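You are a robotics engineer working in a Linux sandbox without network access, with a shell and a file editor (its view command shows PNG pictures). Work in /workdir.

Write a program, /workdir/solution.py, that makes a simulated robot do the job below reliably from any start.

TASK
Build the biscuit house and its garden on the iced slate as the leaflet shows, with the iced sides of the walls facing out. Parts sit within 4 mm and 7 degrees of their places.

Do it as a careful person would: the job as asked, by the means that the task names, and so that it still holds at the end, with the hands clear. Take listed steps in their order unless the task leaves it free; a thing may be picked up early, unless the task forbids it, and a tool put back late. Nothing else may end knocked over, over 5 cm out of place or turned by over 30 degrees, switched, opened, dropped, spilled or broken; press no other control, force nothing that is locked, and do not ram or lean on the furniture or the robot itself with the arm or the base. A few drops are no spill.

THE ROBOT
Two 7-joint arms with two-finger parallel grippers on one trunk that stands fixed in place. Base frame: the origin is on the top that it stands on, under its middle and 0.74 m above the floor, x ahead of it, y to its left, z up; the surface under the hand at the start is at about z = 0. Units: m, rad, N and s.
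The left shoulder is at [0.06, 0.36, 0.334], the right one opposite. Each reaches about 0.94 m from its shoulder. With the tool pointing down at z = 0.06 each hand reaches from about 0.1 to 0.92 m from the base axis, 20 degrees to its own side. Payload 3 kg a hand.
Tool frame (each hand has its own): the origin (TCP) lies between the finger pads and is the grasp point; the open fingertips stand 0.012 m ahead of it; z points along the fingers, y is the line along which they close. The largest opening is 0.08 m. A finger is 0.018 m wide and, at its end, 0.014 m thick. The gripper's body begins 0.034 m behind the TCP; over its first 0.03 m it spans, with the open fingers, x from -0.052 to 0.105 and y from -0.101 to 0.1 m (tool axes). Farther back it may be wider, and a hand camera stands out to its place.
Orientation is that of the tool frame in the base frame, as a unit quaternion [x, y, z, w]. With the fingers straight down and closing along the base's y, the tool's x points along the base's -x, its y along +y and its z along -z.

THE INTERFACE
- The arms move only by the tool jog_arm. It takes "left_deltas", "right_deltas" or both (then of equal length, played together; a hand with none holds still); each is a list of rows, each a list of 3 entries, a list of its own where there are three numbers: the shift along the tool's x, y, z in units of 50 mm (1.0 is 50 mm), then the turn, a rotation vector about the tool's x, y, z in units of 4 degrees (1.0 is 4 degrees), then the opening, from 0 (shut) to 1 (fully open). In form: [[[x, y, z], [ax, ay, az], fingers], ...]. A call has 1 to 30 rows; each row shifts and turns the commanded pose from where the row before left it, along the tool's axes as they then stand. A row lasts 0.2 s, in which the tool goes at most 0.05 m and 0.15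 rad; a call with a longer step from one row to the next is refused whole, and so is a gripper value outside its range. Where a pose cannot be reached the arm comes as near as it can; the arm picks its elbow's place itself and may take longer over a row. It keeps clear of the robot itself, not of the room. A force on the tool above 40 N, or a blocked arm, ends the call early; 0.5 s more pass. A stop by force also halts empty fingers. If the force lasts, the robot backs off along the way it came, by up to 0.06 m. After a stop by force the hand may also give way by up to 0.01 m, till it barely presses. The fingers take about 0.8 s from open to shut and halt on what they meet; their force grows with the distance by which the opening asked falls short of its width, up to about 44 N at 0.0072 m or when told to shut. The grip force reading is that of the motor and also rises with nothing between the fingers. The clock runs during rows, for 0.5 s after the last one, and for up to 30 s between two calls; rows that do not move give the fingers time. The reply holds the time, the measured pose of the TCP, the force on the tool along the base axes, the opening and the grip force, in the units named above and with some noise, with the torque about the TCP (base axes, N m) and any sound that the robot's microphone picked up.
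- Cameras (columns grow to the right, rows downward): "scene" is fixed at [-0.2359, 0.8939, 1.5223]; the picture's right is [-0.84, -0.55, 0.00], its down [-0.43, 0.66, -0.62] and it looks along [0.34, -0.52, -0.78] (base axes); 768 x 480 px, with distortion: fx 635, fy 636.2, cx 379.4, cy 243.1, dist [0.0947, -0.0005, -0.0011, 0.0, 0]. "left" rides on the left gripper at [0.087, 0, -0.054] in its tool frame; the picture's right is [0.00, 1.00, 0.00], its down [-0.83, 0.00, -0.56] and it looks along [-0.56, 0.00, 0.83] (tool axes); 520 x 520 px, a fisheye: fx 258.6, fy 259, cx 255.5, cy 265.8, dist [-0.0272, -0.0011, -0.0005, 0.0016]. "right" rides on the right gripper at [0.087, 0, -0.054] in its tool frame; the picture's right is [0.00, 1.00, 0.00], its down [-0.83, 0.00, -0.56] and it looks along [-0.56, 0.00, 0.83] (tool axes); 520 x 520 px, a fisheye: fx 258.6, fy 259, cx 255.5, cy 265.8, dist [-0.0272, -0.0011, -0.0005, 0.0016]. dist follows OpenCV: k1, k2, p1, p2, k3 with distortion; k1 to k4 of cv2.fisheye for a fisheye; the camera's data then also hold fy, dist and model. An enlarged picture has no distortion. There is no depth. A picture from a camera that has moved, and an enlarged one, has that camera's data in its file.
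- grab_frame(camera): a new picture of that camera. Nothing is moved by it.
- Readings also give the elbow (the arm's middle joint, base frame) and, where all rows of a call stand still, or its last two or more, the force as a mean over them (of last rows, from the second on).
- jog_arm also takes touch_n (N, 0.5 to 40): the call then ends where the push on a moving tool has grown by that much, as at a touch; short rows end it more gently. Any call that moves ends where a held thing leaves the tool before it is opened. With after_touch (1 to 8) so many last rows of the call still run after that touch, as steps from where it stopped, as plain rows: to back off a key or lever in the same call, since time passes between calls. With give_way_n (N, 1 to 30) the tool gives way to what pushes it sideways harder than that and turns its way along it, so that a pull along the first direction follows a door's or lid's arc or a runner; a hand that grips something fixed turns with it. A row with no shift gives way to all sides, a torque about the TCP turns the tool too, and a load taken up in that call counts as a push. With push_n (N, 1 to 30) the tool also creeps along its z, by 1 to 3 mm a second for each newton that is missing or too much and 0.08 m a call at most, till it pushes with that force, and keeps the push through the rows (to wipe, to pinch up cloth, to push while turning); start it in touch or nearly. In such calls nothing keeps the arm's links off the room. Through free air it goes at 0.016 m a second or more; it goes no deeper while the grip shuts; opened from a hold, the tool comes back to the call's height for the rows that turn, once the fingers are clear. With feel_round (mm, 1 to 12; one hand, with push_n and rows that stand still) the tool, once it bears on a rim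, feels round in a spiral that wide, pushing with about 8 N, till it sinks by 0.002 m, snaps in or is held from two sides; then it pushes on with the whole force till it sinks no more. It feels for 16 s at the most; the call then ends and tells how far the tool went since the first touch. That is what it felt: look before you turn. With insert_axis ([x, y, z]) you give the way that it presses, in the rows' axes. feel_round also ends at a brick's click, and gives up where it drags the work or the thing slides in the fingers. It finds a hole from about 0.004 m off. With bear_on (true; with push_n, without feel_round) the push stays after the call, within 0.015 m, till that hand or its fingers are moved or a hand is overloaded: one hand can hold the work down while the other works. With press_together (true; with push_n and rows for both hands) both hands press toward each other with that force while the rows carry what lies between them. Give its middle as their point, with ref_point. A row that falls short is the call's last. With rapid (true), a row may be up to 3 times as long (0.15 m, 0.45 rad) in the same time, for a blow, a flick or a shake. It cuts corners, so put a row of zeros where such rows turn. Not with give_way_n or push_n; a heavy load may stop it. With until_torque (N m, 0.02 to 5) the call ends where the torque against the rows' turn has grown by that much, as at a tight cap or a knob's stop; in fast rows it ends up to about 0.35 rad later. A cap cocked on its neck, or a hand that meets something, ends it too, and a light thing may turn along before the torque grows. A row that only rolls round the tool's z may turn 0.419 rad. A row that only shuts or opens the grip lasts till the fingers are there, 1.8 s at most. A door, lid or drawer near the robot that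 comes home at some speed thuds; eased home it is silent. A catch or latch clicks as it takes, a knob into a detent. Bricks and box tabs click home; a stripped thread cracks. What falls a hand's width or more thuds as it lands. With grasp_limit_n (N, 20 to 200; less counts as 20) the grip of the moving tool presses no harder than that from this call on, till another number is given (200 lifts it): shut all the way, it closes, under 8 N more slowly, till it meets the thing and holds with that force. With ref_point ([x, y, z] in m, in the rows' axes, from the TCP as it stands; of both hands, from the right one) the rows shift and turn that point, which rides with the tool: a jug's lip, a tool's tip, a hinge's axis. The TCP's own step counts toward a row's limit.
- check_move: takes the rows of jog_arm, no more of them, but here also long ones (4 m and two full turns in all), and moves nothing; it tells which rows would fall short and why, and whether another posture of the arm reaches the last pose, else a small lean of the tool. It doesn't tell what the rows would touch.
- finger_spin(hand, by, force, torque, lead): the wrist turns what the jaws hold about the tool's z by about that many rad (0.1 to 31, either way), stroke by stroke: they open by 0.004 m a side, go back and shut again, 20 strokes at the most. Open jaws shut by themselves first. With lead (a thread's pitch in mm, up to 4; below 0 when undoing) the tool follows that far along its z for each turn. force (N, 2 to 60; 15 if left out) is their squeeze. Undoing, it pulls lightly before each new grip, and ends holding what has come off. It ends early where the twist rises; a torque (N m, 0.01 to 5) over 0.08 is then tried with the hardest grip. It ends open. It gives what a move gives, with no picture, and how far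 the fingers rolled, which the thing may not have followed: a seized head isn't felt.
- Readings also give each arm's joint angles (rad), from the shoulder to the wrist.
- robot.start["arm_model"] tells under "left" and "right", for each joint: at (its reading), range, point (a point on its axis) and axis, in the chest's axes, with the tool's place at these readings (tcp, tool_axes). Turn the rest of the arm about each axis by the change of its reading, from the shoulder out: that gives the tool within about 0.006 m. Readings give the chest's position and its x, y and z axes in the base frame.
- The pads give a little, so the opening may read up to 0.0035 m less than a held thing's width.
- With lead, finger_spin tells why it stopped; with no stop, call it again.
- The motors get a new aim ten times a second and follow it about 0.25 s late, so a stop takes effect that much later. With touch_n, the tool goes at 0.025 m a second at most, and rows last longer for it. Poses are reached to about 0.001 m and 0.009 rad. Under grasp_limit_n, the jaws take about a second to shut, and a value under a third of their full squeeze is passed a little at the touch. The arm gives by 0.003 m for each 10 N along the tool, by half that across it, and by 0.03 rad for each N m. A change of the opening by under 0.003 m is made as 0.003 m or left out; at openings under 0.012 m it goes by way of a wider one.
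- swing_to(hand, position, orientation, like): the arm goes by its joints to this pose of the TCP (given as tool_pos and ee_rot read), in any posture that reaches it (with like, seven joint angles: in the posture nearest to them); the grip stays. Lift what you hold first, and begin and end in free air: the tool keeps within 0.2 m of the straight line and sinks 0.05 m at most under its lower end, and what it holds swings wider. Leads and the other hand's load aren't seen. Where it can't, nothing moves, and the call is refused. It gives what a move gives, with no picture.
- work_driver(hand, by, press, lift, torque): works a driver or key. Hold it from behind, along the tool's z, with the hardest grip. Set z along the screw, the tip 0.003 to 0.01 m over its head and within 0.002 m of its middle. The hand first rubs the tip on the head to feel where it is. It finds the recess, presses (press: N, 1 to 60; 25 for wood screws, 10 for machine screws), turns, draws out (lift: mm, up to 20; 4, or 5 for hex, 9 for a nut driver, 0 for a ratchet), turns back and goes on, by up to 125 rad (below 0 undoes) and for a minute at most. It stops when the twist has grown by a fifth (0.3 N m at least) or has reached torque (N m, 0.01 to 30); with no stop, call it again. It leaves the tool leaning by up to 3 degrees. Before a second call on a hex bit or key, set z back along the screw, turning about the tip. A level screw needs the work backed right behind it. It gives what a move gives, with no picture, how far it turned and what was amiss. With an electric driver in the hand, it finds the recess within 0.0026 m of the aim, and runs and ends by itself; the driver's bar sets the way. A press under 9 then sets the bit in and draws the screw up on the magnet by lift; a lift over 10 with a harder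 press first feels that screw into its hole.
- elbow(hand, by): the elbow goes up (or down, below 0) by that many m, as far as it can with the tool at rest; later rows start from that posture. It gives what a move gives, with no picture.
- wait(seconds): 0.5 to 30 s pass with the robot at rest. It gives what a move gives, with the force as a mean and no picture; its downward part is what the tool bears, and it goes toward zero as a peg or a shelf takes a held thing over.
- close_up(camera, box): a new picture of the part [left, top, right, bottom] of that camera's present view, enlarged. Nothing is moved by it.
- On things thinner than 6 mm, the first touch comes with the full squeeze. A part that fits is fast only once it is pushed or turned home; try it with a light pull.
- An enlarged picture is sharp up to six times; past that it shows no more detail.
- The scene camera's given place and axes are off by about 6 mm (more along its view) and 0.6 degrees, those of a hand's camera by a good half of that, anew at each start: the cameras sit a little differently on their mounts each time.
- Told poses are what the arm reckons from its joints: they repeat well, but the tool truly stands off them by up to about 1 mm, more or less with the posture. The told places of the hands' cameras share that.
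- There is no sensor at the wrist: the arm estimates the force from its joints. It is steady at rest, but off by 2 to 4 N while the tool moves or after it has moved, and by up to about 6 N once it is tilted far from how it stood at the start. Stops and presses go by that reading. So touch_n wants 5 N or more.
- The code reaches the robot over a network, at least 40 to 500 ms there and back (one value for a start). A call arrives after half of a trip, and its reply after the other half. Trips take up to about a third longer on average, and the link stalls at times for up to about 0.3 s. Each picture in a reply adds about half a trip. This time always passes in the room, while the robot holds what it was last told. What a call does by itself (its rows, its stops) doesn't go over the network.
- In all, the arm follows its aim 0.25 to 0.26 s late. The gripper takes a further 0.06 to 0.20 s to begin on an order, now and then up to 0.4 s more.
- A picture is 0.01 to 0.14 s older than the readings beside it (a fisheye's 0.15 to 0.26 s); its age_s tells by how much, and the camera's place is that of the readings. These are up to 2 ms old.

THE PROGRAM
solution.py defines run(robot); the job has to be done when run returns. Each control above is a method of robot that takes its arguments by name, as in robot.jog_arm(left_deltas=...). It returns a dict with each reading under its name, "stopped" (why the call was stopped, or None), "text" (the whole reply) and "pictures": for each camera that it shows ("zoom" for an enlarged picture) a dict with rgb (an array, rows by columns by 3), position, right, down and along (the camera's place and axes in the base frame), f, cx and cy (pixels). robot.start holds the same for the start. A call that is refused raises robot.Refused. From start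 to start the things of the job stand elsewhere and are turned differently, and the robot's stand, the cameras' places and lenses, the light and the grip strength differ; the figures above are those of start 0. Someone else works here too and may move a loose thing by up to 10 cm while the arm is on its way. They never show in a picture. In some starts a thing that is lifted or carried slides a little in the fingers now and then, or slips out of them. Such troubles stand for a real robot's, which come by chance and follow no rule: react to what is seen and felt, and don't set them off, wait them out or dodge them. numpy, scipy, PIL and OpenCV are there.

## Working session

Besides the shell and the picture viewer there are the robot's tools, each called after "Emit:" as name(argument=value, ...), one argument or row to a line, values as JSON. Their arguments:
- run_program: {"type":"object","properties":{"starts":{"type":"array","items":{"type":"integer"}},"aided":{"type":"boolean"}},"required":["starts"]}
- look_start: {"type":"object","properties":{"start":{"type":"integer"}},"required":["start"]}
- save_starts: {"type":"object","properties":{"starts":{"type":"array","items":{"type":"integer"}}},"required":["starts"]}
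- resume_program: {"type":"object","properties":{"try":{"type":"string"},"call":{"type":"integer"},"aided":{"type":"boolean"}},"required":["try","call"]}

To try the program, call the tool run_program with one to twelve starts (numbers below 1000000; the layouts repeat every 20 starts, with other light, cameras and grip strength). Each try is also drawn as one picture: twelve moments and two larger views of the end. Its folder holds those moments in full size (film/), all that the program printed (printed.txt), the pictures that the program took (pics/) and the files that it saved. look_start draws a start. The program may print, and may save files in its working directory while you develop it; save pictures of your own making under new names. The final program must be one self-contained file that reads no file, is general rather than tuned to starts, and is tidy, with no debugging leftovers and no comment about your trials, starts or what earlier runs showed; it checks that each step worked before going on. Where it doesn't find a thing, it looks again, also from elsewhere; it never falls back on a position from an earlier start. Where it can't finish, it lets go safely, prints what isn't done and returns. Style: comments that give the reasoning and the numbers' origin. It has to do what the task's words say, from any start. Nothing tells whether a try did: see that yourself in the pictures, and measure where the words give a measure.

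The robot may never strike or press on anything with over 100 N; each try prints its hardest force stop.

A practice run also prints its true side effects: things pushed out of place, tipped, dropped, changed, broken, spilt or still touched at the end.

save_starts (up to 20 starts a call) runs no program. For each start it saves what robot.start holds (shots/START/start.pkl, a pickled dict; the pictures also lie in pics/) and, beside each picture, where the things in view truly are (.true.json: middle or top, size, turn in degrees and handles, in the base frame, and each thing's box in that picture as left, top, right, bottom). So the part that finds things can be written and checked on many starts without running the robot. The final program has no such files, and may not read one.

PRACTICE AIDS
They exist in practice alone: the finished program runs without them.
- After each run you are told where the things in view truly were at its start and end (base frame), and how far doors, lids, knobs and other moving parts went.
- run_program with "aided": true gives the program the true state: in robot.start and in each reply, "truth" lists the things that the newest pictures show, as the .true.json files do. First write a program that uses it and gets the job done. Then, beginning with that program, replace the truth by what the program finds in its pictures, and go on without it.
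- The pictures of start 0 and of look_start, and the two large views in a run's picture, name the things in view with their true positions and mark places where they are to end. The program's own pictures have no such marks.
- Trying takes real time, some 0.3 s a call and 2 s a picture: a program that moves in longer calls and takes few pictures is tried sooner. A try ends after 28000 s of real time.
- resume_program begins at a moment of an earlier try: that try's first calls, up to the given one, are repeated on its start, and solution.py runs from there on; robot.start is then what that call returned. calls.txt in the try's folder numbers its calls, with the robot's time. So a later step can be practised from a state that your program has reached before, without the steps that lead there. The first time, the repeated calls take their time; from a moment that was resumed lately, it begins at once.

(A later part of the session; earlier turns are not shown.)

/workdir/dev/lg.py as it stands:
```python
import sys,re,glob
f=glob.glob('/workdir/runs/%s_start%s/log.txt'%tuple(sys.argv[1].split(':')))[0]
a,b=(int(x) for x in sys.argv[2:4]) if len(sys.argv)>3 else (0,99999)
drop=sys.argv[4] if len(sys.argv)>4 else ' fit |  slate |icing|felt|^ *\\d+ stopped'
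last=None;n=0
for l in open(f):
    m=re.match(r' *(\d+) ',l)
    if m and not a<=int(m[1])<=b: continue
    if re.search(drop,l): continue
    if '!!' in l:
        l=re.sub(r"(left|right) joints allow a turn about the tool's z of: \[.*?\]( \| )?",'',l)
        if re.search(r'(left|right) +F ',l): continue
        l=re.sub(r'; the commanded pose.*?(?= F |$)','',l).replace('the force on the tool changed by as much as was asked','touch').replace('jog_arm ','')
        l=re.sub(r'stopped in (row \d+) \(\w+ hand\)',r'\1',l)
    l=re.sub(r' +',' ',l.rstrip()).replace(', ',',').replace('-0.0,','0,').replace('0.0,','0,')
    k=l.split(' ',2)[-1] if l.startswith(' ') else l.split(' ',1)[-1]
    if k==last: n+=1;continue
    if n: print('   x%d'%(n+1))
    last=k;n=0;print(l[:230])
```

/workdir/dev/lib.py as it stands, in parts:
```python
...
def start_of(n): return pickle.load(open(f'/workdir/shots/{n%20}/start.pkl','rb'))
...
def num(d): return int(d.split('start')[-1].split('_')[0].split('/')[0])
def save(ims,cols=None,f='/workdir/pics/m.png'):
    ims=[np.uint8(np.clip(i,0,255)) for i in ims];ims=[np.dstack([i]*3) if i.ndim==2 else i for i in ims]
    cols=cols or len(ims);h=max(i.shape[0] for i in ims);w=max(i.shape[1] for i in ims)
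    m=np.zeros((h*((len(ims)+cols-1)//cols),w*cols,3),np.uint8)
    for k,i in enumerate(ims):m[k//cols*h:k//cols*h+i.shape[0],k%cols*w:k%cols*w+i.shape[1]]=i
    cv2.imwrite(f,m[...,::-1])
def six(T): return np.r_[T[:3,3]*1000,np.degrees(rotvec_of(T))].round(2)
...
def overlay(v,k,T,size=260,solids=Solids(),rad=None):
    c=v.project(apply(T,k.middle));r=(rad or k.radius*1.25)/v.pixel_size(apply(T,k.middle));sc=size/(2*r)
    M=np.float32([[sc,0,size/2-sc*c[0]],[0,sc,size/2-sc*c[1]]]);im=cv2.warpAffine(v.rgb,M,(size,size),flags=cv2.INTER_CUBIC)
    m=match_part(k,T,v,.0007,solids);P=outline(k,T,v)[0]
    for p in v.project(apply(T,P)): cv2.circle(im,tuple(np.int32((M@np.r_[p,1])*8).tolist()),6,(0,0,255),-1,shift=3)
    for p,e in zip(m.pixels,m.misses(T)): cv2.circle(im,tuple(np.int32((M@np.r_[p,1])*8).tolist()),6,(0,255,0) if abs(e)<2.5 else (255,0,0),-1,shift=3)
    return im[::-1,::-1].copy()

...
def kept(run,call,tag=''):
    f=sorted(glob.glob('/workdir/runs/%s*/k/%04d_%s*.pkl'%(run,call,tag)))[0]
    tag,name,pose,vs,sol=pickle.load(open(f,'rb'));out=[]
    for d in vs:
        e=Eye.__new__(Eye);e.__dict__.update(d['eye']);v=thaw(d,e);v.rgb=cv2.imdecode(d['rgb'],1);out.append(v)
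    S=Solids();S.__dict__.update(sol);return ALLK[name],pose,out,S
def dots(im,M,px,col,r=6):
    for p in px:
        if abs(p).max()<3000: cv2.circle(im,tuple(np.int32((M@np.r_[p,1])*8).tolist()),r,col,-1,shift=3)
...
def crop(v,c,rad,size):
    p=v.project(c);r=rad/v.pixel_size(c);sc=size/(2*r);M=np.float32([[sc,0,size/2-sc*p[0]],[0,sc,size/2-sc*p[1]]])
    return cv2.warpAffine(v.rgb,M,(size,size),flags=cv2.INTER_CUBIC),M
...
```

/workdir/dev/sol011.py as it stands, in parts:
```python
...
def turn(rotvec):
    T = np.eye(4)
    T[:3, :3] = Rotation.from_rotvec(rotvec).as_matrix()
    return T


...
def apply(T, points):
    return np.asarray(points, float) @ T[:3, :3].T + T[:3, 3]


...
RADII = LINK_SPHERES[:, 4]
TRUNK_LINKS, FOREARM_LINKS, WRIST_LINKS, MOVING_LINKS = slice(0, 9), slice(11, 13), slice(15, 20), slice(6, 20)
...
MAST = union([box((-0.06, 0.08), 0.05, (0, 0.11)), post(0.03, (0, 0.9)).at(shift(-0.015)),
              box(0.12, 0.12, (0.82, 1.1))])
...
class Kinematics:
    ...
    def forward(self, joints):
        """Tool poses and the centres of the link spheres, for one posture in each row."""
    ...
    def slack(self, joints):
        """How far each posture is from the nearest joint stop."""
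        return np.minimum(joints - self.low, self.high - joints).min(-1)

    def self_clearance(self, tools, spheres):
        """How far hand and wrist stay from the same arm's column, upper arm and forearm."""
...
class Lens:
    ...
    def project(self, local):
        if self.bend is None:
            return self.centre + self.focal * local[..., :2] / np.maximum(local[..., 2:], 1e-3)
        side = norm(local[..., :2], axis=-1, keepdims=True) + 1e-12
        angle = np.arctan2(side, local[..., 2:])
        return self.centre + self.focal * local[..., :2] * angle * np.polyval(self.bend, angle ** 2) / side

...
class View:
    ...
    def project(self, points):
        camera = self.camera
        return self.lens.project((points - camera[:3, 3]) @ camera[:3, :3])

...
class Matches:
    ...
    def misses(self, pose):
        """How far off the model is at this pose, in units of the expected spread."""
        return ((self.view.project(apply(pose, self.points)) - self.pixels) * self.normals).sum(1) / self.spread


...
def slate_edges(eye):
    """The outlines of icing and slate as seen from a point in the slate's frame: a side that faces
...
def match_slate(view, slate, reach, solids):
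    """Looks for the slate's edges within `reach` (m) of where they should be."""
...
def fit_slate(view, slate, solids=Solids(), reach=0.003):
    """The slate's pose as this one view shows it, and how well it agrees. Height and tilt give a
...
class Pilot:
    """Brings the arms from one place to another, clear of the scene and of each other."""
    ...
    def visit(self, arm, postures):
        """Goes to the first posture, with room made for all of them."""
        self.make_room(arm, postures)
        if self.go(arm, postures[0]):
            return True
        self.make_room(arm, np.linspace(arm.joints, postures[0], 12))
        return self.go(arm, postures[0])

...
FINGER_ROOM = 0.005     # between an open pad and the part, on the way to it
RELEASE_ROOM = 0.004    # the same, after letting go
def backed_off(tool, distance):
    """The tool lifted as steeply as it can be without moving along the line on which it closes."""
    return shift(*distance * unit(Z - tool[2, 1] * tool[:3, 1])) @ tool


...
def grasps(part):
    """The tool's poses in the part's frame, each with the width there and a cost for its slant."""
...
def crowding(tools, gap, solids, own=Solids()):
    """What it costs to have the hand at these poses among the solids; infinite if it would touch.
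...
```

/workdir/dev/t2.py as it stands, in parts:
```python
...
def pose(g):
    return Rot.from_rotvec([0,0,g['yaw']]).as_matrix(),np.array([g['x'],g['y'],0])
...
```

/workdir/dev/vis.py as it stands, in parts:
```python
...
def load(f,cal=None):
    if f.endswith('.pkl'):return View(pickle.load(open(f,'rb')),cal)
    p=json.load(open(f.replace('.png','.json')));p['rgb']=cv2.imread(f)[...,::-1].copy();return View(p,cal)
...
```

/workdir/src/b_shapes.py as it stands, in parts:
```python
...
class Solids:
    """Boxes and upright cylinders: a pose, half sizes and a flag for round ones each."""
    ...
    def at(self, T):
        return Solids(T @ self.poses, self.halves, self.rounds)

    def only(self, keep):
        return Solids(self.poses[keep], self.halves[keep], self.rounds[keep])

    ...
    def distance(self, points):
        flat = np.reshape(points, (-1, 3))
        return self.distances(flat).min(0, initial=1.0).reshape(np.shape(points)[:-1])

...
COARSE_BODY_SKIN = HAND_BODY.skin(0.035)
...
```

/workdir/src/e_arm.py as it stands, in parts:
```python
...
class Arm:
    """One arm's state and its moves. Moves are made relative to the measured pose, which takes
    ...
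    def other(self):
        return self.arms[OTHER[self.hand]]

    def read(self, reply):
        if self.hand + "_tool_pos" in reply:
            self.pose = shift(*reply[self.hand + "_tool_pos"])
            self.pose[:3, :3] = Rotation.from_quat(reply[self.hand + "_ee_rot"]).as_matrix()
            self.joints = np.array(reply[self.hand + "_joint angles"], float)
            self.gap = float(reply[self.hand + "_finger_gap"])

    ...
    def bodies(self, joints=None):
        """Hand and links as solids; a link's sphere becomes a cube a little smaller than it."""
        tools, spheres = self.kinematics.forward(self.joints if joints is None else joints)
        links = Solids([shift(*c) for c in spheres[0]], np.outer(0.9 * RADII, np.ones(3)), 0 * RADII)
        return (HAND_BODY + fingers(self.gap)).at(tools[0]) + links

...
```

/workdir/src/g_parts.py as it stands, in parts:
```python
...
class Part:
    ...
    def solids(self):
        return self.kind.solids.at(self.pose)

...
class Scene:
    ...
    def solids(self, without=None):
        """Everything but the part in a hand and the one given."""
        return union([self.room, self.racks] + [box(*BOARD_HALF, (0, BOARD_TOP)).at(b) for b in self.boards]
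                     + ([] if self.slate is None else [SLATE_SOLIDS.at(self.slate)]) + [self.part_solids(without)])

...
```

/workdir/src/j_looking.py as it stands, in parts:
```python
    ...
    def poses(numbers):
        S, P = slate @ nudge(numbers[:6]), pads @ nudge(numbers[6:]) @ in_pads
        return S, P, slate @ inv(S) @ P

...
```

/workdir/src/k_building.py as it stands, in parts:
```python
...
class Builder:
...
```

```bash
cd /workdir; python dev/lg.py 014:4 56 400; python dev/lg.py 014:16 80 400 | head -20
```

```text
 61 calibrated right [0.95 1. 1. ] [0.3208 0.0519 0. ] -22.64
 61 == FILL chocolate stick clock 81.7 real 174
 61 PLAN chocolate stick right 0.16 [0.0 0.0 61.5 0.0 180.0 -0.0]
 64 confirm chocolate stick 0.91 1.0 [0.2 0.2 -0.1 -0.1 -0.2 -0.7]
 71 grip 0.0079 0.008 [0.7 0.3 0.2 0.1 -0.2 -0.2]
 80 held [(562,565,0.99),(69,70,0.99),(42,42,0.98)] [-1.2,0.9,-0.3,-0.1,-0.1,0.1,1.1,0.7,-0.8,0.1,-1.7,0.2]
 84 held [(333,333,1.0),(70,70,0.9),(48,48,1.0)] [-1.1,1.6,-0.2,-0.2,-0.2,0.1,-0.4,0.3,-0.1,0,1.1,0.2]
 92 held [(282,307,0.92),(44,46,0.96),(22,22,1.0)] [-1.2,1.9,-0.2,-0.1,-0.3,0,-0.2,0.1,0.3,0.1,0.5,0.2]
 92 seated chocolate stick [0.0 0.3 0.6 0.1 0.7 -0.5] [0.0008 0.0119]
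 97 remeasure chocolate stick 0.81 0.97 [0.0 -0.2 -0.1 -0.3 -0.7 -0.2]
 97 DONE chocolate stick [0.1 0.1 0.5 -0.3 -0.0 -0.7] [0.0006 0.0051]
 97 == FILL large star clock 156.6 real 285
 97 PLAN large star left 1.91 [0.3 -0.5 15.4 -151.1 87.3 13.2]
 104 confirm large star 0.69 0.89 [-0.7 -1.1 1.3 1.1 0.6 0.3]
 109 grip 0.0462 0.049305 [-0.3 0.4 0.2 -0.6 -0.1 -0.3]
 117 held [(379,379,1.0),(83,83,1.0),(0,0,0.0)] [0.8,-0.4,-0.3,-0.1,-0.1,-0.2,0,1.0,0.5,-0.1,-0.5,0.6]
 117 held [(379,379,1.0),(73,83,0.84),(0,0,0.0)] [0.8,-0.4,-0.3,-0.1,-0.1,-0.2,-7.3,0.6,5.2,0,0.8,0.6]
 121 held [(302,302,1.0),(82,83,0.95),(63,64,0.91)] [1.6,-1.1,0.3,-0.3,-0.2,-0.2,0.1,0,-0.1,0.1,0.4,-0.0]
 121 stick 0.96 [ 0.2 0.5 72. ]
 130 held [(154,193,0.79),(73,74,0.97),(44,44,1.0)] [1.6,-1.0,0.8,-0.2,-0.2,-0.2,-0.3,0.2,-0.3,0.1,-0.2,0.0]
 130 seated large star [0.0 0.9 -2.0 -0.6 -0.4 -120.1] [0.0022 0.0099]
 134 held [(299,299,0.99),(80,81,0.96),(64,65,0.92)] [1.7,-1.3,0.5,-0.3,-0.2,-0.2,0.2,-0.6,0,-0.2,0.1,0.1]
 134 stick 0.95 [ 0.2 0.8 72. ]
 143 held [(154,194,0.79),(73,73,0.99),(45,45,1.0)] [1.5,-0.6,0.7,-0.3,-0.2,-0.2,-0.3,0.7,0.1,0.3,-0.1,0.3]
 143 seated large star [-0.9 0.4 -1.9 0.2 -0.3 -120.5] [0.0022 0.0095]
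 147 held [(299,299,1.0),(80,83,0.93),(63,64,0.94)] [1.7,-1.1,0.3,-0.3,-0.2,-0.2,0.6,-0.4,-0.1,-0.2,0.4,-0.2]
 147 stick 0.97 [-0.9 0.4 72. ]
 155 held [(154,194,0.79),(72,72,0.99),(45,45,1.0)] [1.5,-1.2,0.6,-0.3,-0.2,-0.2,-0.2,-0.2,0.2,0.2,-0.4,0.3]
 155 seated large star [-1.0 0.8 -2.0 0.3 -0.3 -120.6] [0.0024 0.0124]
 159 held [(298,298,1.0),(81,83,0.94),(64,65,0.92)] [1.7,-1.1,0.4,-0.3,-0.2,-0.2,0.1,0.3,-0.2,-0.3,0.1,-0.2]
 159 stick 0.95 [-1.1 1. 72. ]
 168 held [(152,192,0.79),(72,72,0.99),(45,45,1.0)] [1.7,-0.9,0.7,-0.3,-0.2,-0.2,-0.5,0.1,0.1,0.3,0.1,0.2]
 168 seated large star [1.5 0.1 -1.4 -0.3 -0.3 -120.3] [0.002 0.0079]
 172 held [(295,295,1.0),(82,83,0.99),(65,66,0.95)] [1.5,-0.9,0.2,-0.3,-0.2,-0.2,0.7,0.1,0.2,-0.2,-0.1,0.0]
 172 stick 0.97 [ 1.5 0.4 72. ]
 181 held [(151,194,0.77),(73,73,0.99),(46,46,1.0)] [1.4,-0.9,0.6,-0.3,-0.2,-0.2,-0.1,0.1,-0.1,0.3,0.2,0.3]
 181 seated large star [1.8 0.2 1.3 -0.3 -0.3 -119.9] [0.0022 0.006 ]
 185 held [(296,296,1.0),(81,82,0.96),(63,64,0.94)] [1.6,-1.2,0.5,-0.3,-0.2,-0.2,0.4,-0.5,-0.6,-0.5,0,-0.4]
 185 stick 0.96 [ 0.3 0.4 72. ]
 194 held [(151,189,0.8),(72,72,1.0),(43,43,1.0)] [1.5,-0.7,0.6,-0.3,-0.2,-0.2,-0.7,0.2,0.6,0.3,-0.1,0.3]
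 194 seated large star [-0.9 2.0 -2.3 0.3 0.3 -120.4] [0.0032 0.0087]
 195 TROUBLE it does not go into its place
 195 GAVE UP still holding
 197 END real 563 cpu 65
 86 held [(287,339,0.78),(94,104,0.89),(76,87,0.82)] [-0.6,-0.4,0.2,-0.1,0.2,-0.1,-0.3,-0.3,-0.7,0,0.1,-0.0]
 86 seated round window gable [-0.6 0.1 0.7 -0.1 0.4 -0.2] [0.0008 0.0083]
 91 remeasure round window gable 0.62 0.86 [0.2 -1.7 -1.0 -1.0 0.0 -1.0]
 91 DONE round window gable [-0.4 -1.6 -0.3 -1.1 0.5 -1.2] [0.0009 0.0299]
 91 == FILL door gable clock 182.2 real 330
 91 PLAN door gable right 0.25 [0.6 -0.0 82.9 -179.3 0.0 15.7]
 95 Traceback (most recent call last):
 File "solution.py",line 2015,in run
 try:_run(robot)
 ~~~~^^^^^^^
 File "solution.py",line 1957,in run
 builder.build()
 ~~~~~~~~~~~~~^^
 File "solution.py",line 2026,in build
 try:self.fill(p)
 ~~~~~~~~~^^^
 File "solution.py",line 2008,in fill
 dump_state(self);note('== FILL',place.kind.name,'clock',CLOCK[0],'real',round(time.time()-T0));return _fill(self,place)
 ~~~~~^^^^^^^^^^^^
 File "solution.py",line 1803,in fill
```

```bash
cd /workdir; cat >> dev/lib.py <<'E'
def ovs(run,call,slate=None,tag='',size=520,rad=None):
    k,T,vs,S=kept(run,call,tag);out=[]
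    for v in vs:
        im=overlay(v,k,T,size,S,rad)[::-1,::-1].copy()
        if slate is not None:
            _,M=crop(v,apply(T,k.middle),rad or k.radius*1.25,size)
            m=match_slate(v,slate,.0007,S.only(S.poses[:,2,3]>.03)+k.solids.at(T));P=apply(slate,slate_edges(apply(inv(slate),v.position))[0])
            dots(im,M,v.project(P),(255,0,255));e=np.abs(m.misses(slate))<2.5;dots(im,M,m.pixels[e],(0,255,255));dots(im,M,m.pixels[~e],(255,128,0))
        out.append(im[::-1,::-1])
    return out
def state(run,call=None):
    fs=sorted(glob.glob('/workdir/runs/%s*/k/*_state.pkl'%run));f=fs[-1] if call is None else [x for x in fs if int(x.split('/')[-1][:4])<=call][-1]
    return pickle.load(open(f,'rb'))
E
cat > dev/t31.py <<'E'
exec(open('/workdir/dev/lib.py').read())
R='014_start2';s=state(R,255)['slate']
k,T,vs,S=kept(R,258,'gauge');s=fit_slate(vs[1],s,S.only(S.poses[:,2,3]>.03))[0]
save(ovs(R,258,s,'gauge',760,.13)+ovs(R,267,None,'gauge',760),2)
E
python dev/t31.py
```

```text
(no output)
```

View /workdir/pics/m.png

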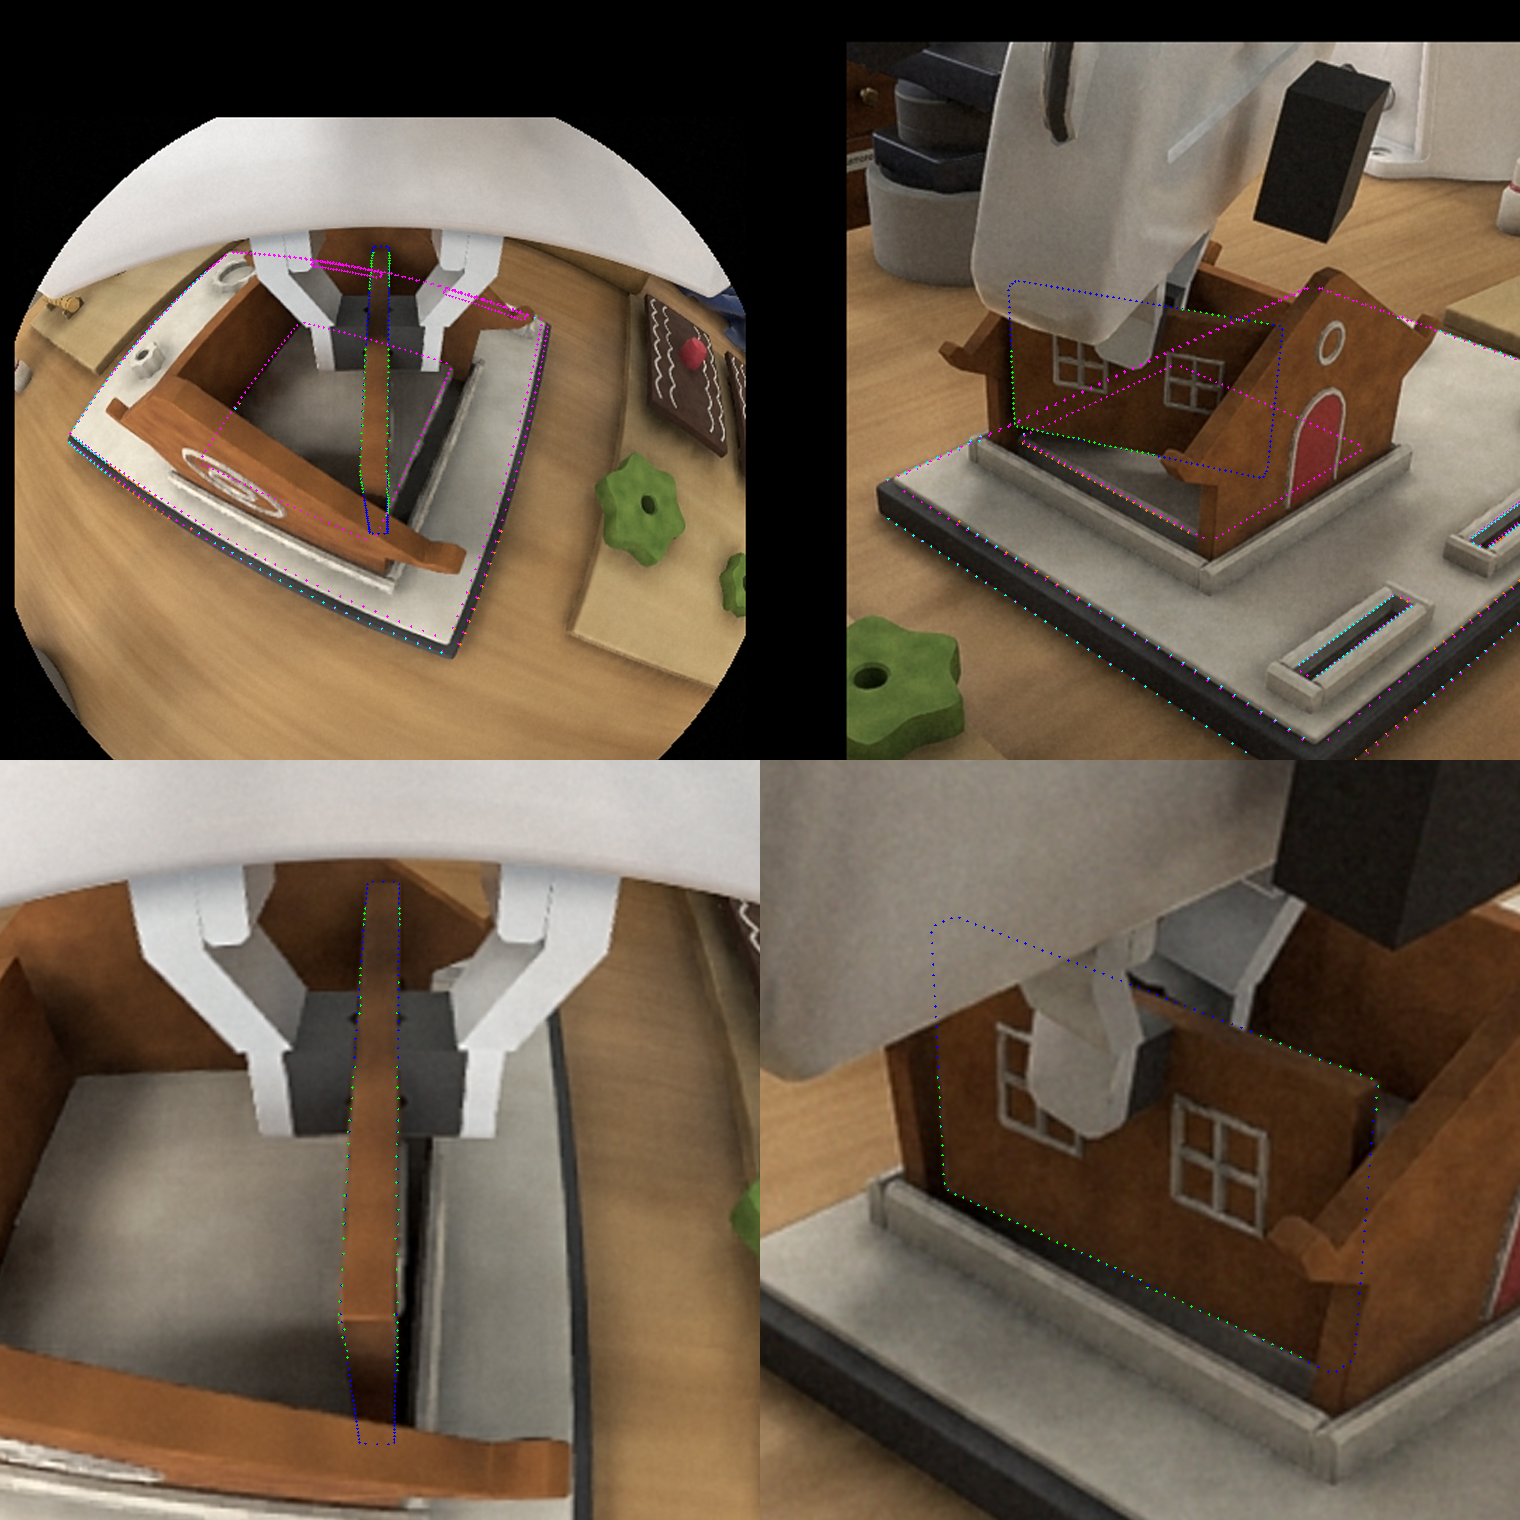

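```bash
cd /workdir; grep '  slate ' runs/014_start2/log.txt | head -24 | tr '\n' ';' | sed 's/  */ /g'; echo; sed -n '121,130p' runs/014_start4/trace.txt | cut -c1-95; python dev/lg.py 014:6 50 130; python dev/lg.py 014:6 130 2000 ' fit |  slate |icing|felt|^ *\d+ stopped|no route|PLAN fence|blocked|held|refused' | cut -c1-150
```

```text
 72 slate 0.85 [1.1 -0.2 0.2 0.1 -0.0 0.1]; 133 slate 0.85 [-0.7 -0.5 0.2 0.1 0.0 0.1]; 137 slate 0.84 [-0.0 -0.0 -0.1 -0.0 0.0 0.1]; 146 slate 0.83 [-0.1 0.2 -0.4 0.0 0.0 0.1]; 151 slate 0.81 [0.0 0.5 -0.6 0.0 0.1 0.1]; 173 slate 0.87 [-1.2 2.1 -0.2 0.1 -0.1 -0.0]; 177 slate 0.82 [-0.3 2.4 0.1 0.3 -0.2 0.1]; 186 slate 0.83 [-0.5 2.3 -0.3 0.3 -0.1 0.1]; 191 slate 0.84 [-0.3 2.5 -0.3 0.2 -0.1 0.0]; 212 slate 0.71 [0.2 0.1 -0.6 -0.2 -0.0 -0.0]; 217 slate 0.74 [0.8 -0.9 -0.5 -0.1 0.3 -0.1]; 225 slate 0.77 [1.4 -0.7 -0.9 -0.1 0.1 -0.1]; 230 slate 0.73 [1.5 -0.5 -1.2 -0.1 0.2 -0.1]; 246 slate 0.76 [1.5 0.4 -0.8 0.2 0.0 0.1]; 251 slate 0.67 [1.0 -0.3 -0.7 0.0 0.1 0.1]; 254 slate 0.71 [3.3 0.9 -2.4 -0.2 -0.1 -0.1]; 257 slate 0.72 [1.2 0.9 -1.4 -0.1 -0.1 -0.2]; 266 slate 0.77 [1.3 1.8 -0.9 0.2 -0.0 -0.4]; 270 slate 0.71 [0.2 1.8 -0.8 -0.2 0.0 -0.4]; 273 slate 0.72 [0.4 1.5 -0.8 -0.1 -0.0 -0.4]; 282 slate 0.77 [0.5 1.9 -0.7 -0.0 0.0 -0.5]; 286 slate 0.77 [-0.5 2.6 -0.5 0.0 0.0 -0.4]; 289 slate 0.7 [-0.5 2.4 -0.2 -0.1 0.1 -0.4]; 298 slate 0.78 [0.1 1.8 -0.6 -0.0 0.0 -0.5];
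121 199.2 346 grab_frame left [415.0 44.2 115.5 32.3 167.0 -2.0] [ 0.73   0.173 -0.021  2.58  -
122 201.3 349 jog_arm left [416.0 45.5 106.1 32.3 167.0 -2.0] [ 0.731  0.201 -0.03   2.576 -0.2
123 202.1 350 jog_arm left [415.8 44.0 106.0 32.2 166.7 -2.6] [ 0.737  0.202 -0.035  2.578 -0.2
124 202.8 351 jog_arm left [416.9 44.7 104.9 32.0 166.7 -2.4] [ 0.735  0.206 -0.035  2.578 -0.2
125 203.6 352 jog_arm left [415.6 44.8 105.9 32.3 167.0 -2.0] [ 0.731  0.202 -0.03   2.576 -0.2
126 204.3 354 jog_arm left [415.6 44.9 105.8 31.3 166.7 -2.4] [ 0.74   0.202 -0.038  2.58  -0.2
127 210.9 363 jog_arm left [416.3 44.6 76.4 32.2 167.4 -2.7] [ 0.744  0.295 -0.049  2.559 -0.29
128 215.1 368 jog_arm left [416.0 45.1 57.1 32.2 167.4 -2.7] [ 0.766  0.354 -0.077  2.545 -0.31
129 215.1 369 close_up right [383.4 -130.2 168.8 -106.2 126.9 16.9] [ 0.393 -0.18   0.26   2.81
130 215.1 370 grab_frame left [416.0 45.1 57.1 32.2 167.4 -2.7] [ 0.766  0.354 -0.077  2.545 -0
 59 calibrated right [0.89 0.89 0.9 ] [ 0.3332 0.0643 -0. ] -91.68
 59 == FILL fence clock 92.8 real 206
 59 PLAN fence right 0.43 [-0.0 0.0 27.0 127.3 127.3 -0.0]
 61 refused it found no way there; nothing moved
   x2
 62 TROUBLE the way to it is blocked
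 94 PLAN fence right 0.45 [-0.0 0.3 27.7 124.7 124.7 -5.4]
 96 refused it found no way there; nothing moved
   x2
 97 TROUBLE the way to it is blocked
 130 PLAN fence right 0.48 [-0.0 0.0 27.0 127.3 127.3 -0.0]
 271 GAVE UP the fence could not be put in its place
 271 == FILL fence clock 585.5 real 976
 481 GAVE UP the fence could not be put in its place
 481 == FILL snowman clock 1082.6 real 1868
 481 PLAN snowman left 0.72 [-0.0 1.2 40.9 116.4 116.4 -20.5]
 484 confirm snowman 0.67 0.99 [-2.0 -1.3 -0.2 -2.3 0.0 3.5]
 491 grip 0.0187 0.02 [-0.3 -0.1 -0.2 0.2 0.1 0.1]
 512 !! left row 9: touch F [1.4,-1.4,1.0] gap 0.0187
 513 !! left the left tool went since the first touch: [-0.0002,-0.0004,-0.0015] F [2.2,-0.3,8.0] gap 0.0187
 515 seated snowman [0.2 0.8 -0.8 1.3 -0.1 1.1] [0.0009 0.0222]
 520 remeasure snowman 0.3 0.82 [-0.5 -2.6 0.5 -2.1 0.2 1.5]
 520 DONE snowman [-0.2 -1.9 -0.4 -0.8 0.1 2.6] [0.0016 0.014 ]
 520 == FILL chocolate stick clock 1196.0 real 2095
 520 PLAN chocolate stick right 0.17 [-0.0 0.0 61.5 0.0 180.0 -0.0]
 523 confirm chocolate stick 0.91 1.0 [0.8 0.3 -0.1 0.1 -0.3 -2.3]
 530 grip 0.0078 0.008 [-0.4 0.0 0.2 0.0 0.1 -0.2]
 551 !! right row 16: touch F [0.4,-0.4,-0.4] gap 0.0078
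 553 seated chocolate stick [-0.2 -0.8 0.3 -2.1 2.3 59.1] [0.0011 0.0528]
 558 remeasure chocolate stick 0.67 0.95 [0.3 0.2 -1.6 0.0 -2.4 -7.4]
 558 DONE chocolate stick [-0.2 -0.6 -1.3 -1.0 0.1 51.7] [0.0014 0.0174]
 558 == FILL large star clock 1264.2 real 2233
 558 PLAN large star right 1.66 [0.6 1.0 16.4 81.0 -140.4 14.3]
 562 confirm large star 0.81 0.99 [-0.2 0.1 0.6 0.8 -0.7 0.2]
 565 grip 0.048 0.049305 [0.2 0.2 -0.7 -0.0 -0.3 0.0]
 578 stick 1.0 [-0.3 -0.9 72. ]
 586 seated large star [0.3 -1.7 1.1 0.6 0.0 0.4] [0.0021 0.0122]
 590 stick 1.0 [ 0.2 -1.3 72. ]
 599 seated large star [-1.0 -1.1 0.2 0.7 0.3 0.3] [0.0015 0.0137]
 604 remeasure large star 0.68 0.96 [0.2 1.3 -0.1 -0.1 -0.3 -0.1]
 604 DONE large star [-0.7 0.2 0.1 0.6 -0.1 0.2] [0.0008 0.0104]
 604 == FILL medium star clock 1360.6 real 2407
 604 PLAN medium star left 1.51 [0.6 1.0 16.4 145.6 84.0 -25.7]
 639 PLAN medium star left 1.62 [0.6 -1.0 16.4 -81.0 -140.4 -14.3]
 674 PLAN medium star left 1.47 [0.6 1.0 16.4 145.6 84.0 -25.7]
 678 confirm medium star 0.57 0.81 [-1.1 -0.5 1.0 -1.2 0.6 0.1]
 684 grip 0.0398 0.040655 [0.0 -0.1 -0.2 -0.2 0.4 -0.3]
 688 TROUBLE the right hand finds no place to watch from
 688 GAVE UP still holding
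 688 END real 2904 cpu 759
```

```bash
cd /workdir; grep swing runs/014_start6/trace.txt | sed -n '14,26p' | cut -c1-215; grep -c refused runs/014_*/log.txt; python dev/lg.py 014:10 50 700 ' fit |  slate |icing|felt|^ *\d+ stopped|held' | cut -c1-120 | head -50
```

```text
40 66.2 71 swing_to right [343.2 63.2 266.8 76.1 163.0 0.2] [-0.11  -0.077  1.084  2.292  0.084  0.885  1.792] [-0.1506 -0.0768  1.1242  2.2888  0.0893  0.888   1.7886] 0.08 [-2.2, -1.4, -0.3] []
43 70.5 75 swing_to right [405.7 -182.7 330.2 46.9 155.2 -13.8] [ 0.438 -0.527  0.159  2.625 -0.311  0.997  1.328] [ 0.46   -0.528   0.1368  2.6265 -0.3256  0.9978  1.3368] 0.08 [-0.6, 0.4, -0.2] []
44 73.0 77 swing_to right [326.6 -269.0 234.1 0.2 -180.0 0.4] [ 0.976 -0.937 -0.752  2.965 -0.681  1.072  0.84 ] [ 1.028  -0.981  -0.8083  2.9611 -0.7352  1.1107  0.8826] 0.08 [1.2, 0.7, -0.4] []
48 77.6 82 swing_to right [360.7 -251.6 280.1 127.3 126.9 -0.2] [ 0.25  -0.679  0.101  2.836  0.072  0.983  1.864] [ 0.2731 -0.6757  0.075   2.8358  0.0564  0.9809  1.871 ] 0.08 [0.7, -2.3, 0.1] []
52 86.8 91 swing_to right [304.5 -402.9 288.2 179.8 -7.9 0.4] [ 0.651 -1.342 -0.768  2.932 -0.749  1.492 -2.546] [ 0.6703 -1.3549 -0.7805  2.9256 -0.7595  1.5102 -2.5358] 0.08 [1.5, -0.9, 0.6] []
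56 91.5 96 swing_to right [375.3 -404.4 288.1 115.5 -137.9 -0.4] [-0.084 -0.693 -0.059  2.824 -0.042  1.012 -1.501] [-0.092  -0.6976 -0.049   2.8268 -0.0371  1.0121 -1.5061] 0.08 [-0.1, -0.4, -0.3] []
60 126.7 248 swing_to right [544.2 -53.5 343.2 -65.7 166.2 -11.6] [ 0.408  0.077  0.199  1.944 -0.161  1.141 -0.077] [ 0.4668  0.0757  0.1367  1.9452 -0.1505  1.1403 -0.0837] 0.08 [-0.2, -2.6, -0.3] []
63 131.6 255 swing_to left [325.6 269.5 234.5 0.4 180.0 0.4] [ 0.976 -0.946 -0.754  2.969 -0.684  1.079  0.84 ] [ 1.0258 -0.9863 -0.8061  2.9631 -0.7347  1.1146  0.8826] 0.08 [0.4, 1.8, 1.8] []
67 136.3 263 swing_to left [360.6 250.6 280.3 127.7 -126.8 -0.2] [ 0.185 -0.682  0.169  2.833  0.126  0.99   1.824] [ 0.2051 -0.6817  0.1492  2.8345  0.1126  0.9862  1.8298] 0.08 [1.0, -0.9, 0.5] []
71 145.3 272 swing_to left [305.6 402.5 288.8 179.6 7.7 0.0] [ 0.792 -1.47  -0.852  2.906 -0.845  1.623 -2.44 ] [ 0.8252 -1.5008 -0.8649  2.901  -0.8664  1.6571 -2.4122] 0.08 [1.5, -0.9, 0.9] []
75 149.9 277 swing_to left [375.0 405.5 288.8 -115.7 -137.8 0.2] [ 0.051 -0.705 -0.197  2.82  -0.148  1.025 -1.417] [ 0.0404 -0.7058 -0.1856  2.823  -0.1409  1.0203 -1.4238] 0.08 [1.7, 0.7, -1.3] []
79 154.8 282 swing_to right [325.8 -269.1 234.3 0.2 180.0 -0.4] [ 0.976 -0.941 -0.752  2.969 -0.682  1.073  0.845] [ 1.028  -0.981  -0.8083  2.9611 -0.7352  1.1107  0.8826] 0.08 [0.9, -0.2, -1.4] []
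83 159.5 287 swing_to right [360.8 -251.3 280.5 127.5 127.1 -0.2] [ 0.25  -0.677  0.101  2.834  0.075  0.984  1.859] [ 0.2731 -0.6757  0.075   2.8358  0.0564  0.9809  1.871 ] 0.08 [0.2, -1.2, -1.2] []
runs/014_start10/log.txt:70
runs/014_start16/log.txt:1
runs/014_start18/log.txt:1
runs/014_start2/log.txt:0
runs/014_start4/log.txt:0
runs/014_start6/log.txt:27
 56 calibrated right [0.99 1. 0.99] [0.266 0.0599 0. ] -21.65
 56 == FILL chocolate stick clock 86.3 real 194
 56 PLAN chocolate stick right 0.15 [-0.0 -0.0 61.5 0.0 180.0 0.0]
 59 confirm chocolate stick 0.89 0.99 [0.8 0.6 -0.1 -0.0 -0.2 -1.1]
 62 grip 0.008 0.008 [-0.9 0.0 0.0 -0.0 -0.1 -0.2]
 82 seated chocolate stick [1.0 0.2 0.2 -0.3 1.1 29.8] [0.0017 0.0203]
 87 remeasure chocolate stick 0.67 0.93 [-0.9 -0.1 -1.7 0.1 -0.8 -4.0]
 87 DONE chocolate stick [0.2 -0.3 -1.5 -0.1 0.4 25.8] [0.0015 0.0072]
 87 == FILL large star clock 167.9 real 314
 87 TROUBLE no grasp suits it
   x3
 188 PLAN large star left 1.66 [-0.3 -0.5 15.4 -151.1 -87.3 -13.2]
 192 confirm large star 0.81 0.98 [0.8 0.9 0.8 -0.9 0.5 -0.2]
 197 grip 0.0478 0.049305 [0.3 -0.2 0.7 0.0 0.1 -0.2]
 211 stick 0.9 [-0.7 -0.1 71.9]
 220 seated large star [1.4 -0.4 -1.1 -0.6 0.3 -59.9] [0.0019 0.0112]
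 225 remeasure large star 0.69 0.95 [-0.9 -1.1 -0.1 0.2 -0.2 -0.1]
 225 DONE large star [-0.0 -0.2 -1.2 -0.5 0.0 -60.0] [0.0013 0.0086]
 225 == FILL medium star clock 474.3 real 809
 225 PLAN medium star left 1.61 [0.3 0.5 15.4 85.6 -148.2 7.5]
 227 refused it found no way there; nothing moved
   x2
 228 TROUBLE the way to it is blocked
 262 PLAN medium star left 1.56 [0.6 -0.0 15.4 -179.3 0.0 15.7]
 264 refused it found no way there; nothing moved
   x2
 265 TROUBLE the way to it is blocked
 297 PLAN medium star left 1.55 [0.6 0.0 15.4 -179.3 0.0 15.7]
 299 refused it found no way there; nothing moved
   x2
 300 TROUBLE the way to it is blocked
 332 PLAN medium star left 1.58 [0.6 -0.0 15.4 -179.3 0.0 15.7]
 334 refused it found no way there; nothing moved
   x2
 335 TROUBLE the way to it is blocked
 399 PLAN medium star left 1.6 [0.3 0.5 15.4 151.1 87.3 -13.2]
 401 refused it found no way there; nothing moved
   x2
 402 TROUBLE the way to it is blocked
 434 PLAN medium star left 1.6 [0.6 0.0 15.4 -179.3 0.0 15.7]
 436 refused it found no way there; nothing moved
   x2
 437 TROUBLE the way to it is blocked
 469 GAVE UP the medium star could not be put in its place
 469 == FILL small star clock 989.1 real 1655
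 469 PLAN small star left 1.25 [-0.3 -0.5 15.4 -151.1 -87.3 -13.2]
 471 refused it found no way there; nothing moved
   x2
 472 TROUBLE the way to it is blocked
 504 PLAN small star left 1.24 [0.3 0.5 15.4 151.1 87.3 -13.2]
```

```bash
cd /workdir; cat >> dev/lib.py <<'E'
class KinRobot:
    class Refused(Exception): pass
    def __init__(s,n): s.start=start_of(n);s.swings=[]
def builder(run,call,n=None):
    d=state(run,call);b=Builder(KinRobot(num(run) if n is None else n));s=b.scene;P=[p for st in b.steps for p in st];K={p.kind.name:p.kind for p in P}
    for a,e,q in zip(b.arms,d['eyes'],d['joints']):a.eye.correction,a.eye.white=e;a.joints=q;a.pose=a.kinematics.forward(q)[0][0]
    s.slate,s.boards,s.area=d['slate'],d['boards'],d['area'];s.racks=Solids();s.racks.__dict__.update(d['racks']);s.room=Solids();s.room.__dict__.update(d['room'])
    for p,x in zip(P,d['done']):p.part=x or None
    for nm,T,i in d['parts']:
        p=Part(K[nm],T);s.parts.append(p)
        if i is not None:p.place=P[i];P[i].part=p
    return b,P
def swing_stats(a,q0,q1):
    Q=np.linspace(q0,q1,25);t,sp=a.kinematics.forward(Q);o=a.other.bodies()
    skin=COARSE_BODY_SKIN@np.swapaxes(t[:,:3,:3],1,2)+t[:,None,:3,3]
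    def c(S): return min(S.distance(skin).min(),(S.distance(sp[:,MOVING_LINKS])-RADII[MOVING_LINKS]).min())
    p=t[:,:3,3];return np.array([c(o),c(MAST),a.kinematics.self_clearance(t,sp).min(),norm(p-np.linspace(p[0],p[-1],25),axis=1).max(),min(p[0,2],p[-1,2])-p[:,2].min(),a.kinematics.slack(q1),np.abs(q1-q0).max()])
E
cat > dev/t32.py <<'E'
exec(open('/workdir/dev/lib.py').read())
def swing(a,q):
    print('  swing',a.hand,a.joints.round(2),q.round(2),a.kinematics.forward(q)[0][0][:3,3].round(2),swing_stats(a,a.joints,q).round(3));a.joints=q;a.pose=a.kinematics.forward(q)[0][0];return True
Arm.swing=swing;Pilot.rise=lambda s,a:None
for R,c,i in(('014_start6',59,13),('014_start10',225,9),('014_start10',469,10)):
    b,P=builder(R,c);pl=P[i]
    plan,part=min([(x,p) for p in b.scene.parts if p.kind is pl.kind and (x:=b.plan(p,pl))],key=lambda c:c[0].cost)
    print(R,plan.arm.hand,plan.arm.other.pose[:3,3]);b.pilot.visit(plan.arm,plan.taking)
import re
rows=[]
for f in glob.glob('/workdir/runs/014*/trace.txt'):
    b=Builder(KinRobot(num(f)));A={a.hand:a for a in b.arms};seen=set()
    for l in open(f):
        w=l.split();br=re.findall(r'\[([^\]]*)\]',l);a=A[w[4]];q=np.array(br[1].split(),float)
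        if w[3]=='swing_to':
            g=np.array(br[2].split(),float);key=tuple(g.round(1))+tuple(a.joints.round(1))
            if key not in seen:seen.add(key);rows.append(swing_stats(a,a.joints,g))
        a.joints=q
rows=np.array(rows);print(len(rows));print(np.sort(rows,0)[:8].round(3));print(np.sort(rows,0)[-3:].round(3))
E
export OMP_NUM_THREADS=1; python dev/t32.py
```

```text
014_start6 right [0.3745 0.4053 0.2889]
  swing right [-0.08 -0.7  -0.06  2.83 -0.04  1.01 -1.5 ] [ 0.47  0.08  0.14  1.95 -0.15  1.14 -0.08] [ 0.54 -0.05  0.34] [0.27  0.162 0.155 0.061 0.    1.092 1.419]
  swing right [ 0.47  0.08  0.14  1.95 -0.15  1.14 -0.08] [ 1.02  0.85  0.33  1.06 -0.26  1.27  1.34] [0.33 0.36 0.24] [-0.063  0.086  0.158  0.055  0.     0.741  1.419]
014_start10 left [ 0.3902 -0.1211  0.1692]
  swing left [ 0.76  0.07  0.    2.72 -0.32  0.21 -2.45] [ 0.83  0.48  0.46  1.76 -0.2   0.8  -3.36] [ 0.28 -0.29  0.24] [-0.089  0.126  0.18   0.042  0.     0.288  0.963]
014_start10 left [ 0.3748 -0.4039  0.2883]
  swing left [ 0.05 -0.7  -0.2   2.82 -0.14  1.02 -1.42] [ 0.57 -0.13 -0.01  2.25 -0.14  1.11 -0.85] [0.48 0.12 0.32] [0.31  0.161 0.146 0.042 0.    0.787 0.575]
  swing left [ 0.57 -0.13 -0.01  2.25 -0.14  1.11 -0.85] [ 1.09  0.44  0.17  1.68 -0.14  1.2  -0.27] [ 0.28 -0.23  0.24] [-0.047  0.098  0.17   0.047  0.     1.289  0.575]
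323
[[0.008 0.043 0.041 0.    0.    0.07  0.105]
 [0.01  0.044 0.041 0.    0.    0.07  0.26 ]
 [0.024 0.045 0.041 0.    0.    0.07  0.26 ]
 [0.027 0.045 0.041 0.    0.    0.07  0.374]
 [0.03  0.045 0.041 0.    0.    0.071 0.38 ]
 [0.031 0.05  0.041 0.    0.    0.071 0.398]
 [0.033 0.05  0.042 0.    0.    0.071 0.405]
 [0.034 0.07  0.042 0.    0.    0.071 0.425]]
[[0.516 0.23  0.202 0.114 0.009 1.189 4.437]
 [0.517 0.278 0.202 0.116 0.011 1.254 4.444]
 [0.519 0.278 0.214 0.117 0.022 1.341 4.447]]
```

```bash
cd /workdir; grep 'meringue' runs/014_start10/log.txt | grep -v False | awk '{print}' | cut -c1-100 | awk 'NR%3==1' | head -16; grep -B3 -A3 'no longer' runs/014_start10/log.txt | grep -v '!!' | cut -c1-140; cat > dev/t33.py <<'E'
exec(open('/workdir/dev/lib.py').read())
b,P=builder('014_start10',87);pl=P[8];part=[p for p in b.scene.parts if p.kind is pl.kind][0]
solids=b.scene.solids(without=part);way=[b.scene.slate@p for p in pl.way];print(six(part.pose))
for g,w,c in grasps(part):
    t=[backed_off(part.pose@g,d) for d in(.025,0)];c1=crowding(t,w+2*FINGER_ROOM,solids,part.solids)
    c2=[]
    for a in part.kind.turns:
        pu=[p@turn(a*Z)@g for p in way];c2.append(crowding([backed_off(pu[-1],.025)]+pu[1:],w+2*RELEASE_ROOM,solids))
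    if c<2 and np.isfinite(c1): print(six(g),round(c,2),round(c1,2),np.round(c2,2))
for p in b.scene.parts:
    if p.place: print(p.kind.name,six(inv(b.scene.slate)@p.pose))
E
python dev/t33.py | head -30
```

```text
  56 fit meringue tip 0.43 [ 0.4198 -0.3453  0.0109] True
 188 fit meringue tip 0.42 [ 0.4198 -0.3453  0.0107] True
 332 fit meringue tip 0.44 [ 0.4199 -0.3452  0.0109] True
 469 fit meringue tip 0.46 [ 0.4191 -0.3445  0.0107] True
 623 fit meringue tip 0.42 [ 0.4197 -0.3452  0.0108] True
 764 fit meringue tip 0.42 [ 0.42   -0.345   0.0105] True
 800 PLAN meringue tip left 0.63 [0.0 -0.0 14.0 -166.3 68.9 0.0]
 841 PLAN meringue tip left 0.58 [0.0 0.0 14.0 149.7 100.0 -0.0]
 943 fit meringue tip 0.4 [ 0.3618 -0.3178  0.0106] True
1010 PLAN meringue tip left 0.68 [0.0 0.0 14.0 149.7 100.0 -0.0]
1112 fit meringue tip 0.4 [ 0.3617 -0.3181  0.0107] True
1186 fit meringue tip 0.44 [ 0.3618 -0.3177  0.011 ] True
1358 fit meringue tip 0.44 [ 0.3618 -0.3177  0.0108] True
1495 fit meringue tip 0.42 [ 0.3616 -0.3179  0.0104] True
1632 fit meringue tip 0.41 [ 0.3615 -0.318   0.0108] True
1801 fit meringue tip 0.43 [ 0.3621 -0.3182  0.0107] True
 800 PLAN meringue tip left 0.63 [0.0 -0.0 14.0 -166.3 68.9 0.0]
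 805  confirm meringue tip 0.0 0.0 [4.0 -4.0 0.0 0.0 0.0 -0.0]
 805 TROUBLE it is no longer where it was seen
 841 fit door gable 0.64 [0.4593 0.4017 0.0089] True
[ 279.48 -160.18    8.85    0.      0.     30.3 ]
chocolate stick [90.18 29.71 13.53 -0.13  0.39 25.8 ]
```

```bash
cd /workdir; python dev/lg.py 014:6 674 700 ' fit '| cut -c1-100; sed -n '675,690p' runs/014_start6/trace.txt | cut -c1-140; python dev/lg.py 014:18 56 130 ' fit |icing' | cut -c1-150 | head -30
```

```text
 674 icing wall [[0,0.0],[0.28,0.0]]
 674 icing door gable [[0,0.0],[0.04,0.08]]
 674 icing door gable [[0,0.0],[0.14,0.0]]
 674 icing wall [[0,0.0],[0.3,0.0]]
 674 PLAN medium star left 1.47 [0.6 1.0 16.4 145.6 84.0 -25.7]
 678 confirm medium star 0.57 0.81 [-1.1 -0.5 1.0 -1.2 0.6 0.1]
 684 grip 0.0398 0.040655 [0.0 -0.1 -0.2 -0.2 0.4 -0.3]
 688 refused it found no way there; nothing moved
 688 no route right
 688 TROUBLE the right hand finds no place to watch from
 688 GAVE UP still holding
 688 END real 2904 cpu 759
 56 calibrated right [0.9 0.93 0.91] [0.3447 0.0524 0. ] -100.38
 88 == FILL round window gable clock 162.8 real 294
 88 PLAN round window gable left 0.1 [-0.0 -0.0 81.5 -180.0 0.0 0.0]
 91 confirm round window gable 0.53 0.67 [0.4 -2.1 0.1 -1.5 0.3 -0.1]
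 98 grip 0.0049 0.006 [0.7 -0.1 -1.1 0.0 0.0 0.1]
 104 slate 0.77 [-0.4 -0.5 -0.4 0.0 0.0 -0.0]
 105 held [(446,520,0.85),(51,93,0.52),(153,160,0.94)] [0.2,0.3,-0.2,-0.2,0,-0.1,2.5,-0.5,0.5,-0.1,0.1,-0.1]
 108 slate 0.78 [-0.5 -2.0 -0.6 0.1 -0.1 0.1]
 109 held [(329,478,0.68),(57,98,0.47),(155,168,0.88)] [0.7,1.9,0.7,0.2,-0.1,0,0.4,-0.2,0.6,0.2,0.2,0.1]
 115 !! left row 9: touch F [1.0,1.9,2.2] gap 0.0049
 115 stopped left stopped in row 9 (left hand): the force on the tool changed by as much as was asked; the commanded pose now lies on the row's line,a
 116 !! left the left tool went since the first touch: [-0.0001,0.0015,-0.0088] | row 2: it sank and bears again,or is held from two sides F [1.0,0.8,
 116 felt ['chest axes: [[1.0,0,0.0],[0,1.0,0.0],[0,0,1.0]]','stopped in row 2 (left hand): it sank and bears again,or is held from two sides; the com
 117 slate 0.74 [-0.6 -1.5 -0.3 -0.0 0.1 0.0]
 118 held [(320,461,0.69),(70,93,0.61),(107,107,0.92)] [0.7,1.4,0.2,0,-0.2,0,-1.1,0.9,0.5,0.1,0.1,-0.2]
 118 seated round window gable [1.9 -1.0 -0.7 -0.1 -0.6 -0.3] [0.0018 0.0117]
 122 slate 0.73 [-0.7 -1.3 -0.1 0.0 0.1 0.0]
 123 remeasure round window gable 0.54 0.87 [0.4 0.8 0.5 0.4 0.2 0.0]
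 123 DONE round window gable [2.4 -0.2 -0.2 0.3 -0.4 -0.3] [0.0021 0.0096]
 123 == FILL door gable clock 222.5 real 378
 123 PLAN door gable right 0.36 [1.2 -0.0 83.9 -177.3 0.0 31.3]
 127 Traceback (most recent call last):
 File "solution.py",line 2015,in run
 try:_run(robot)
 ~~~~^^^^^^^
 File "solution.py",line 1957,in run
 builder.build()
 ~~~~~~~~~~~~~^^
 File "solution.py",line 2026,in build
 try:self.fill(p)
```

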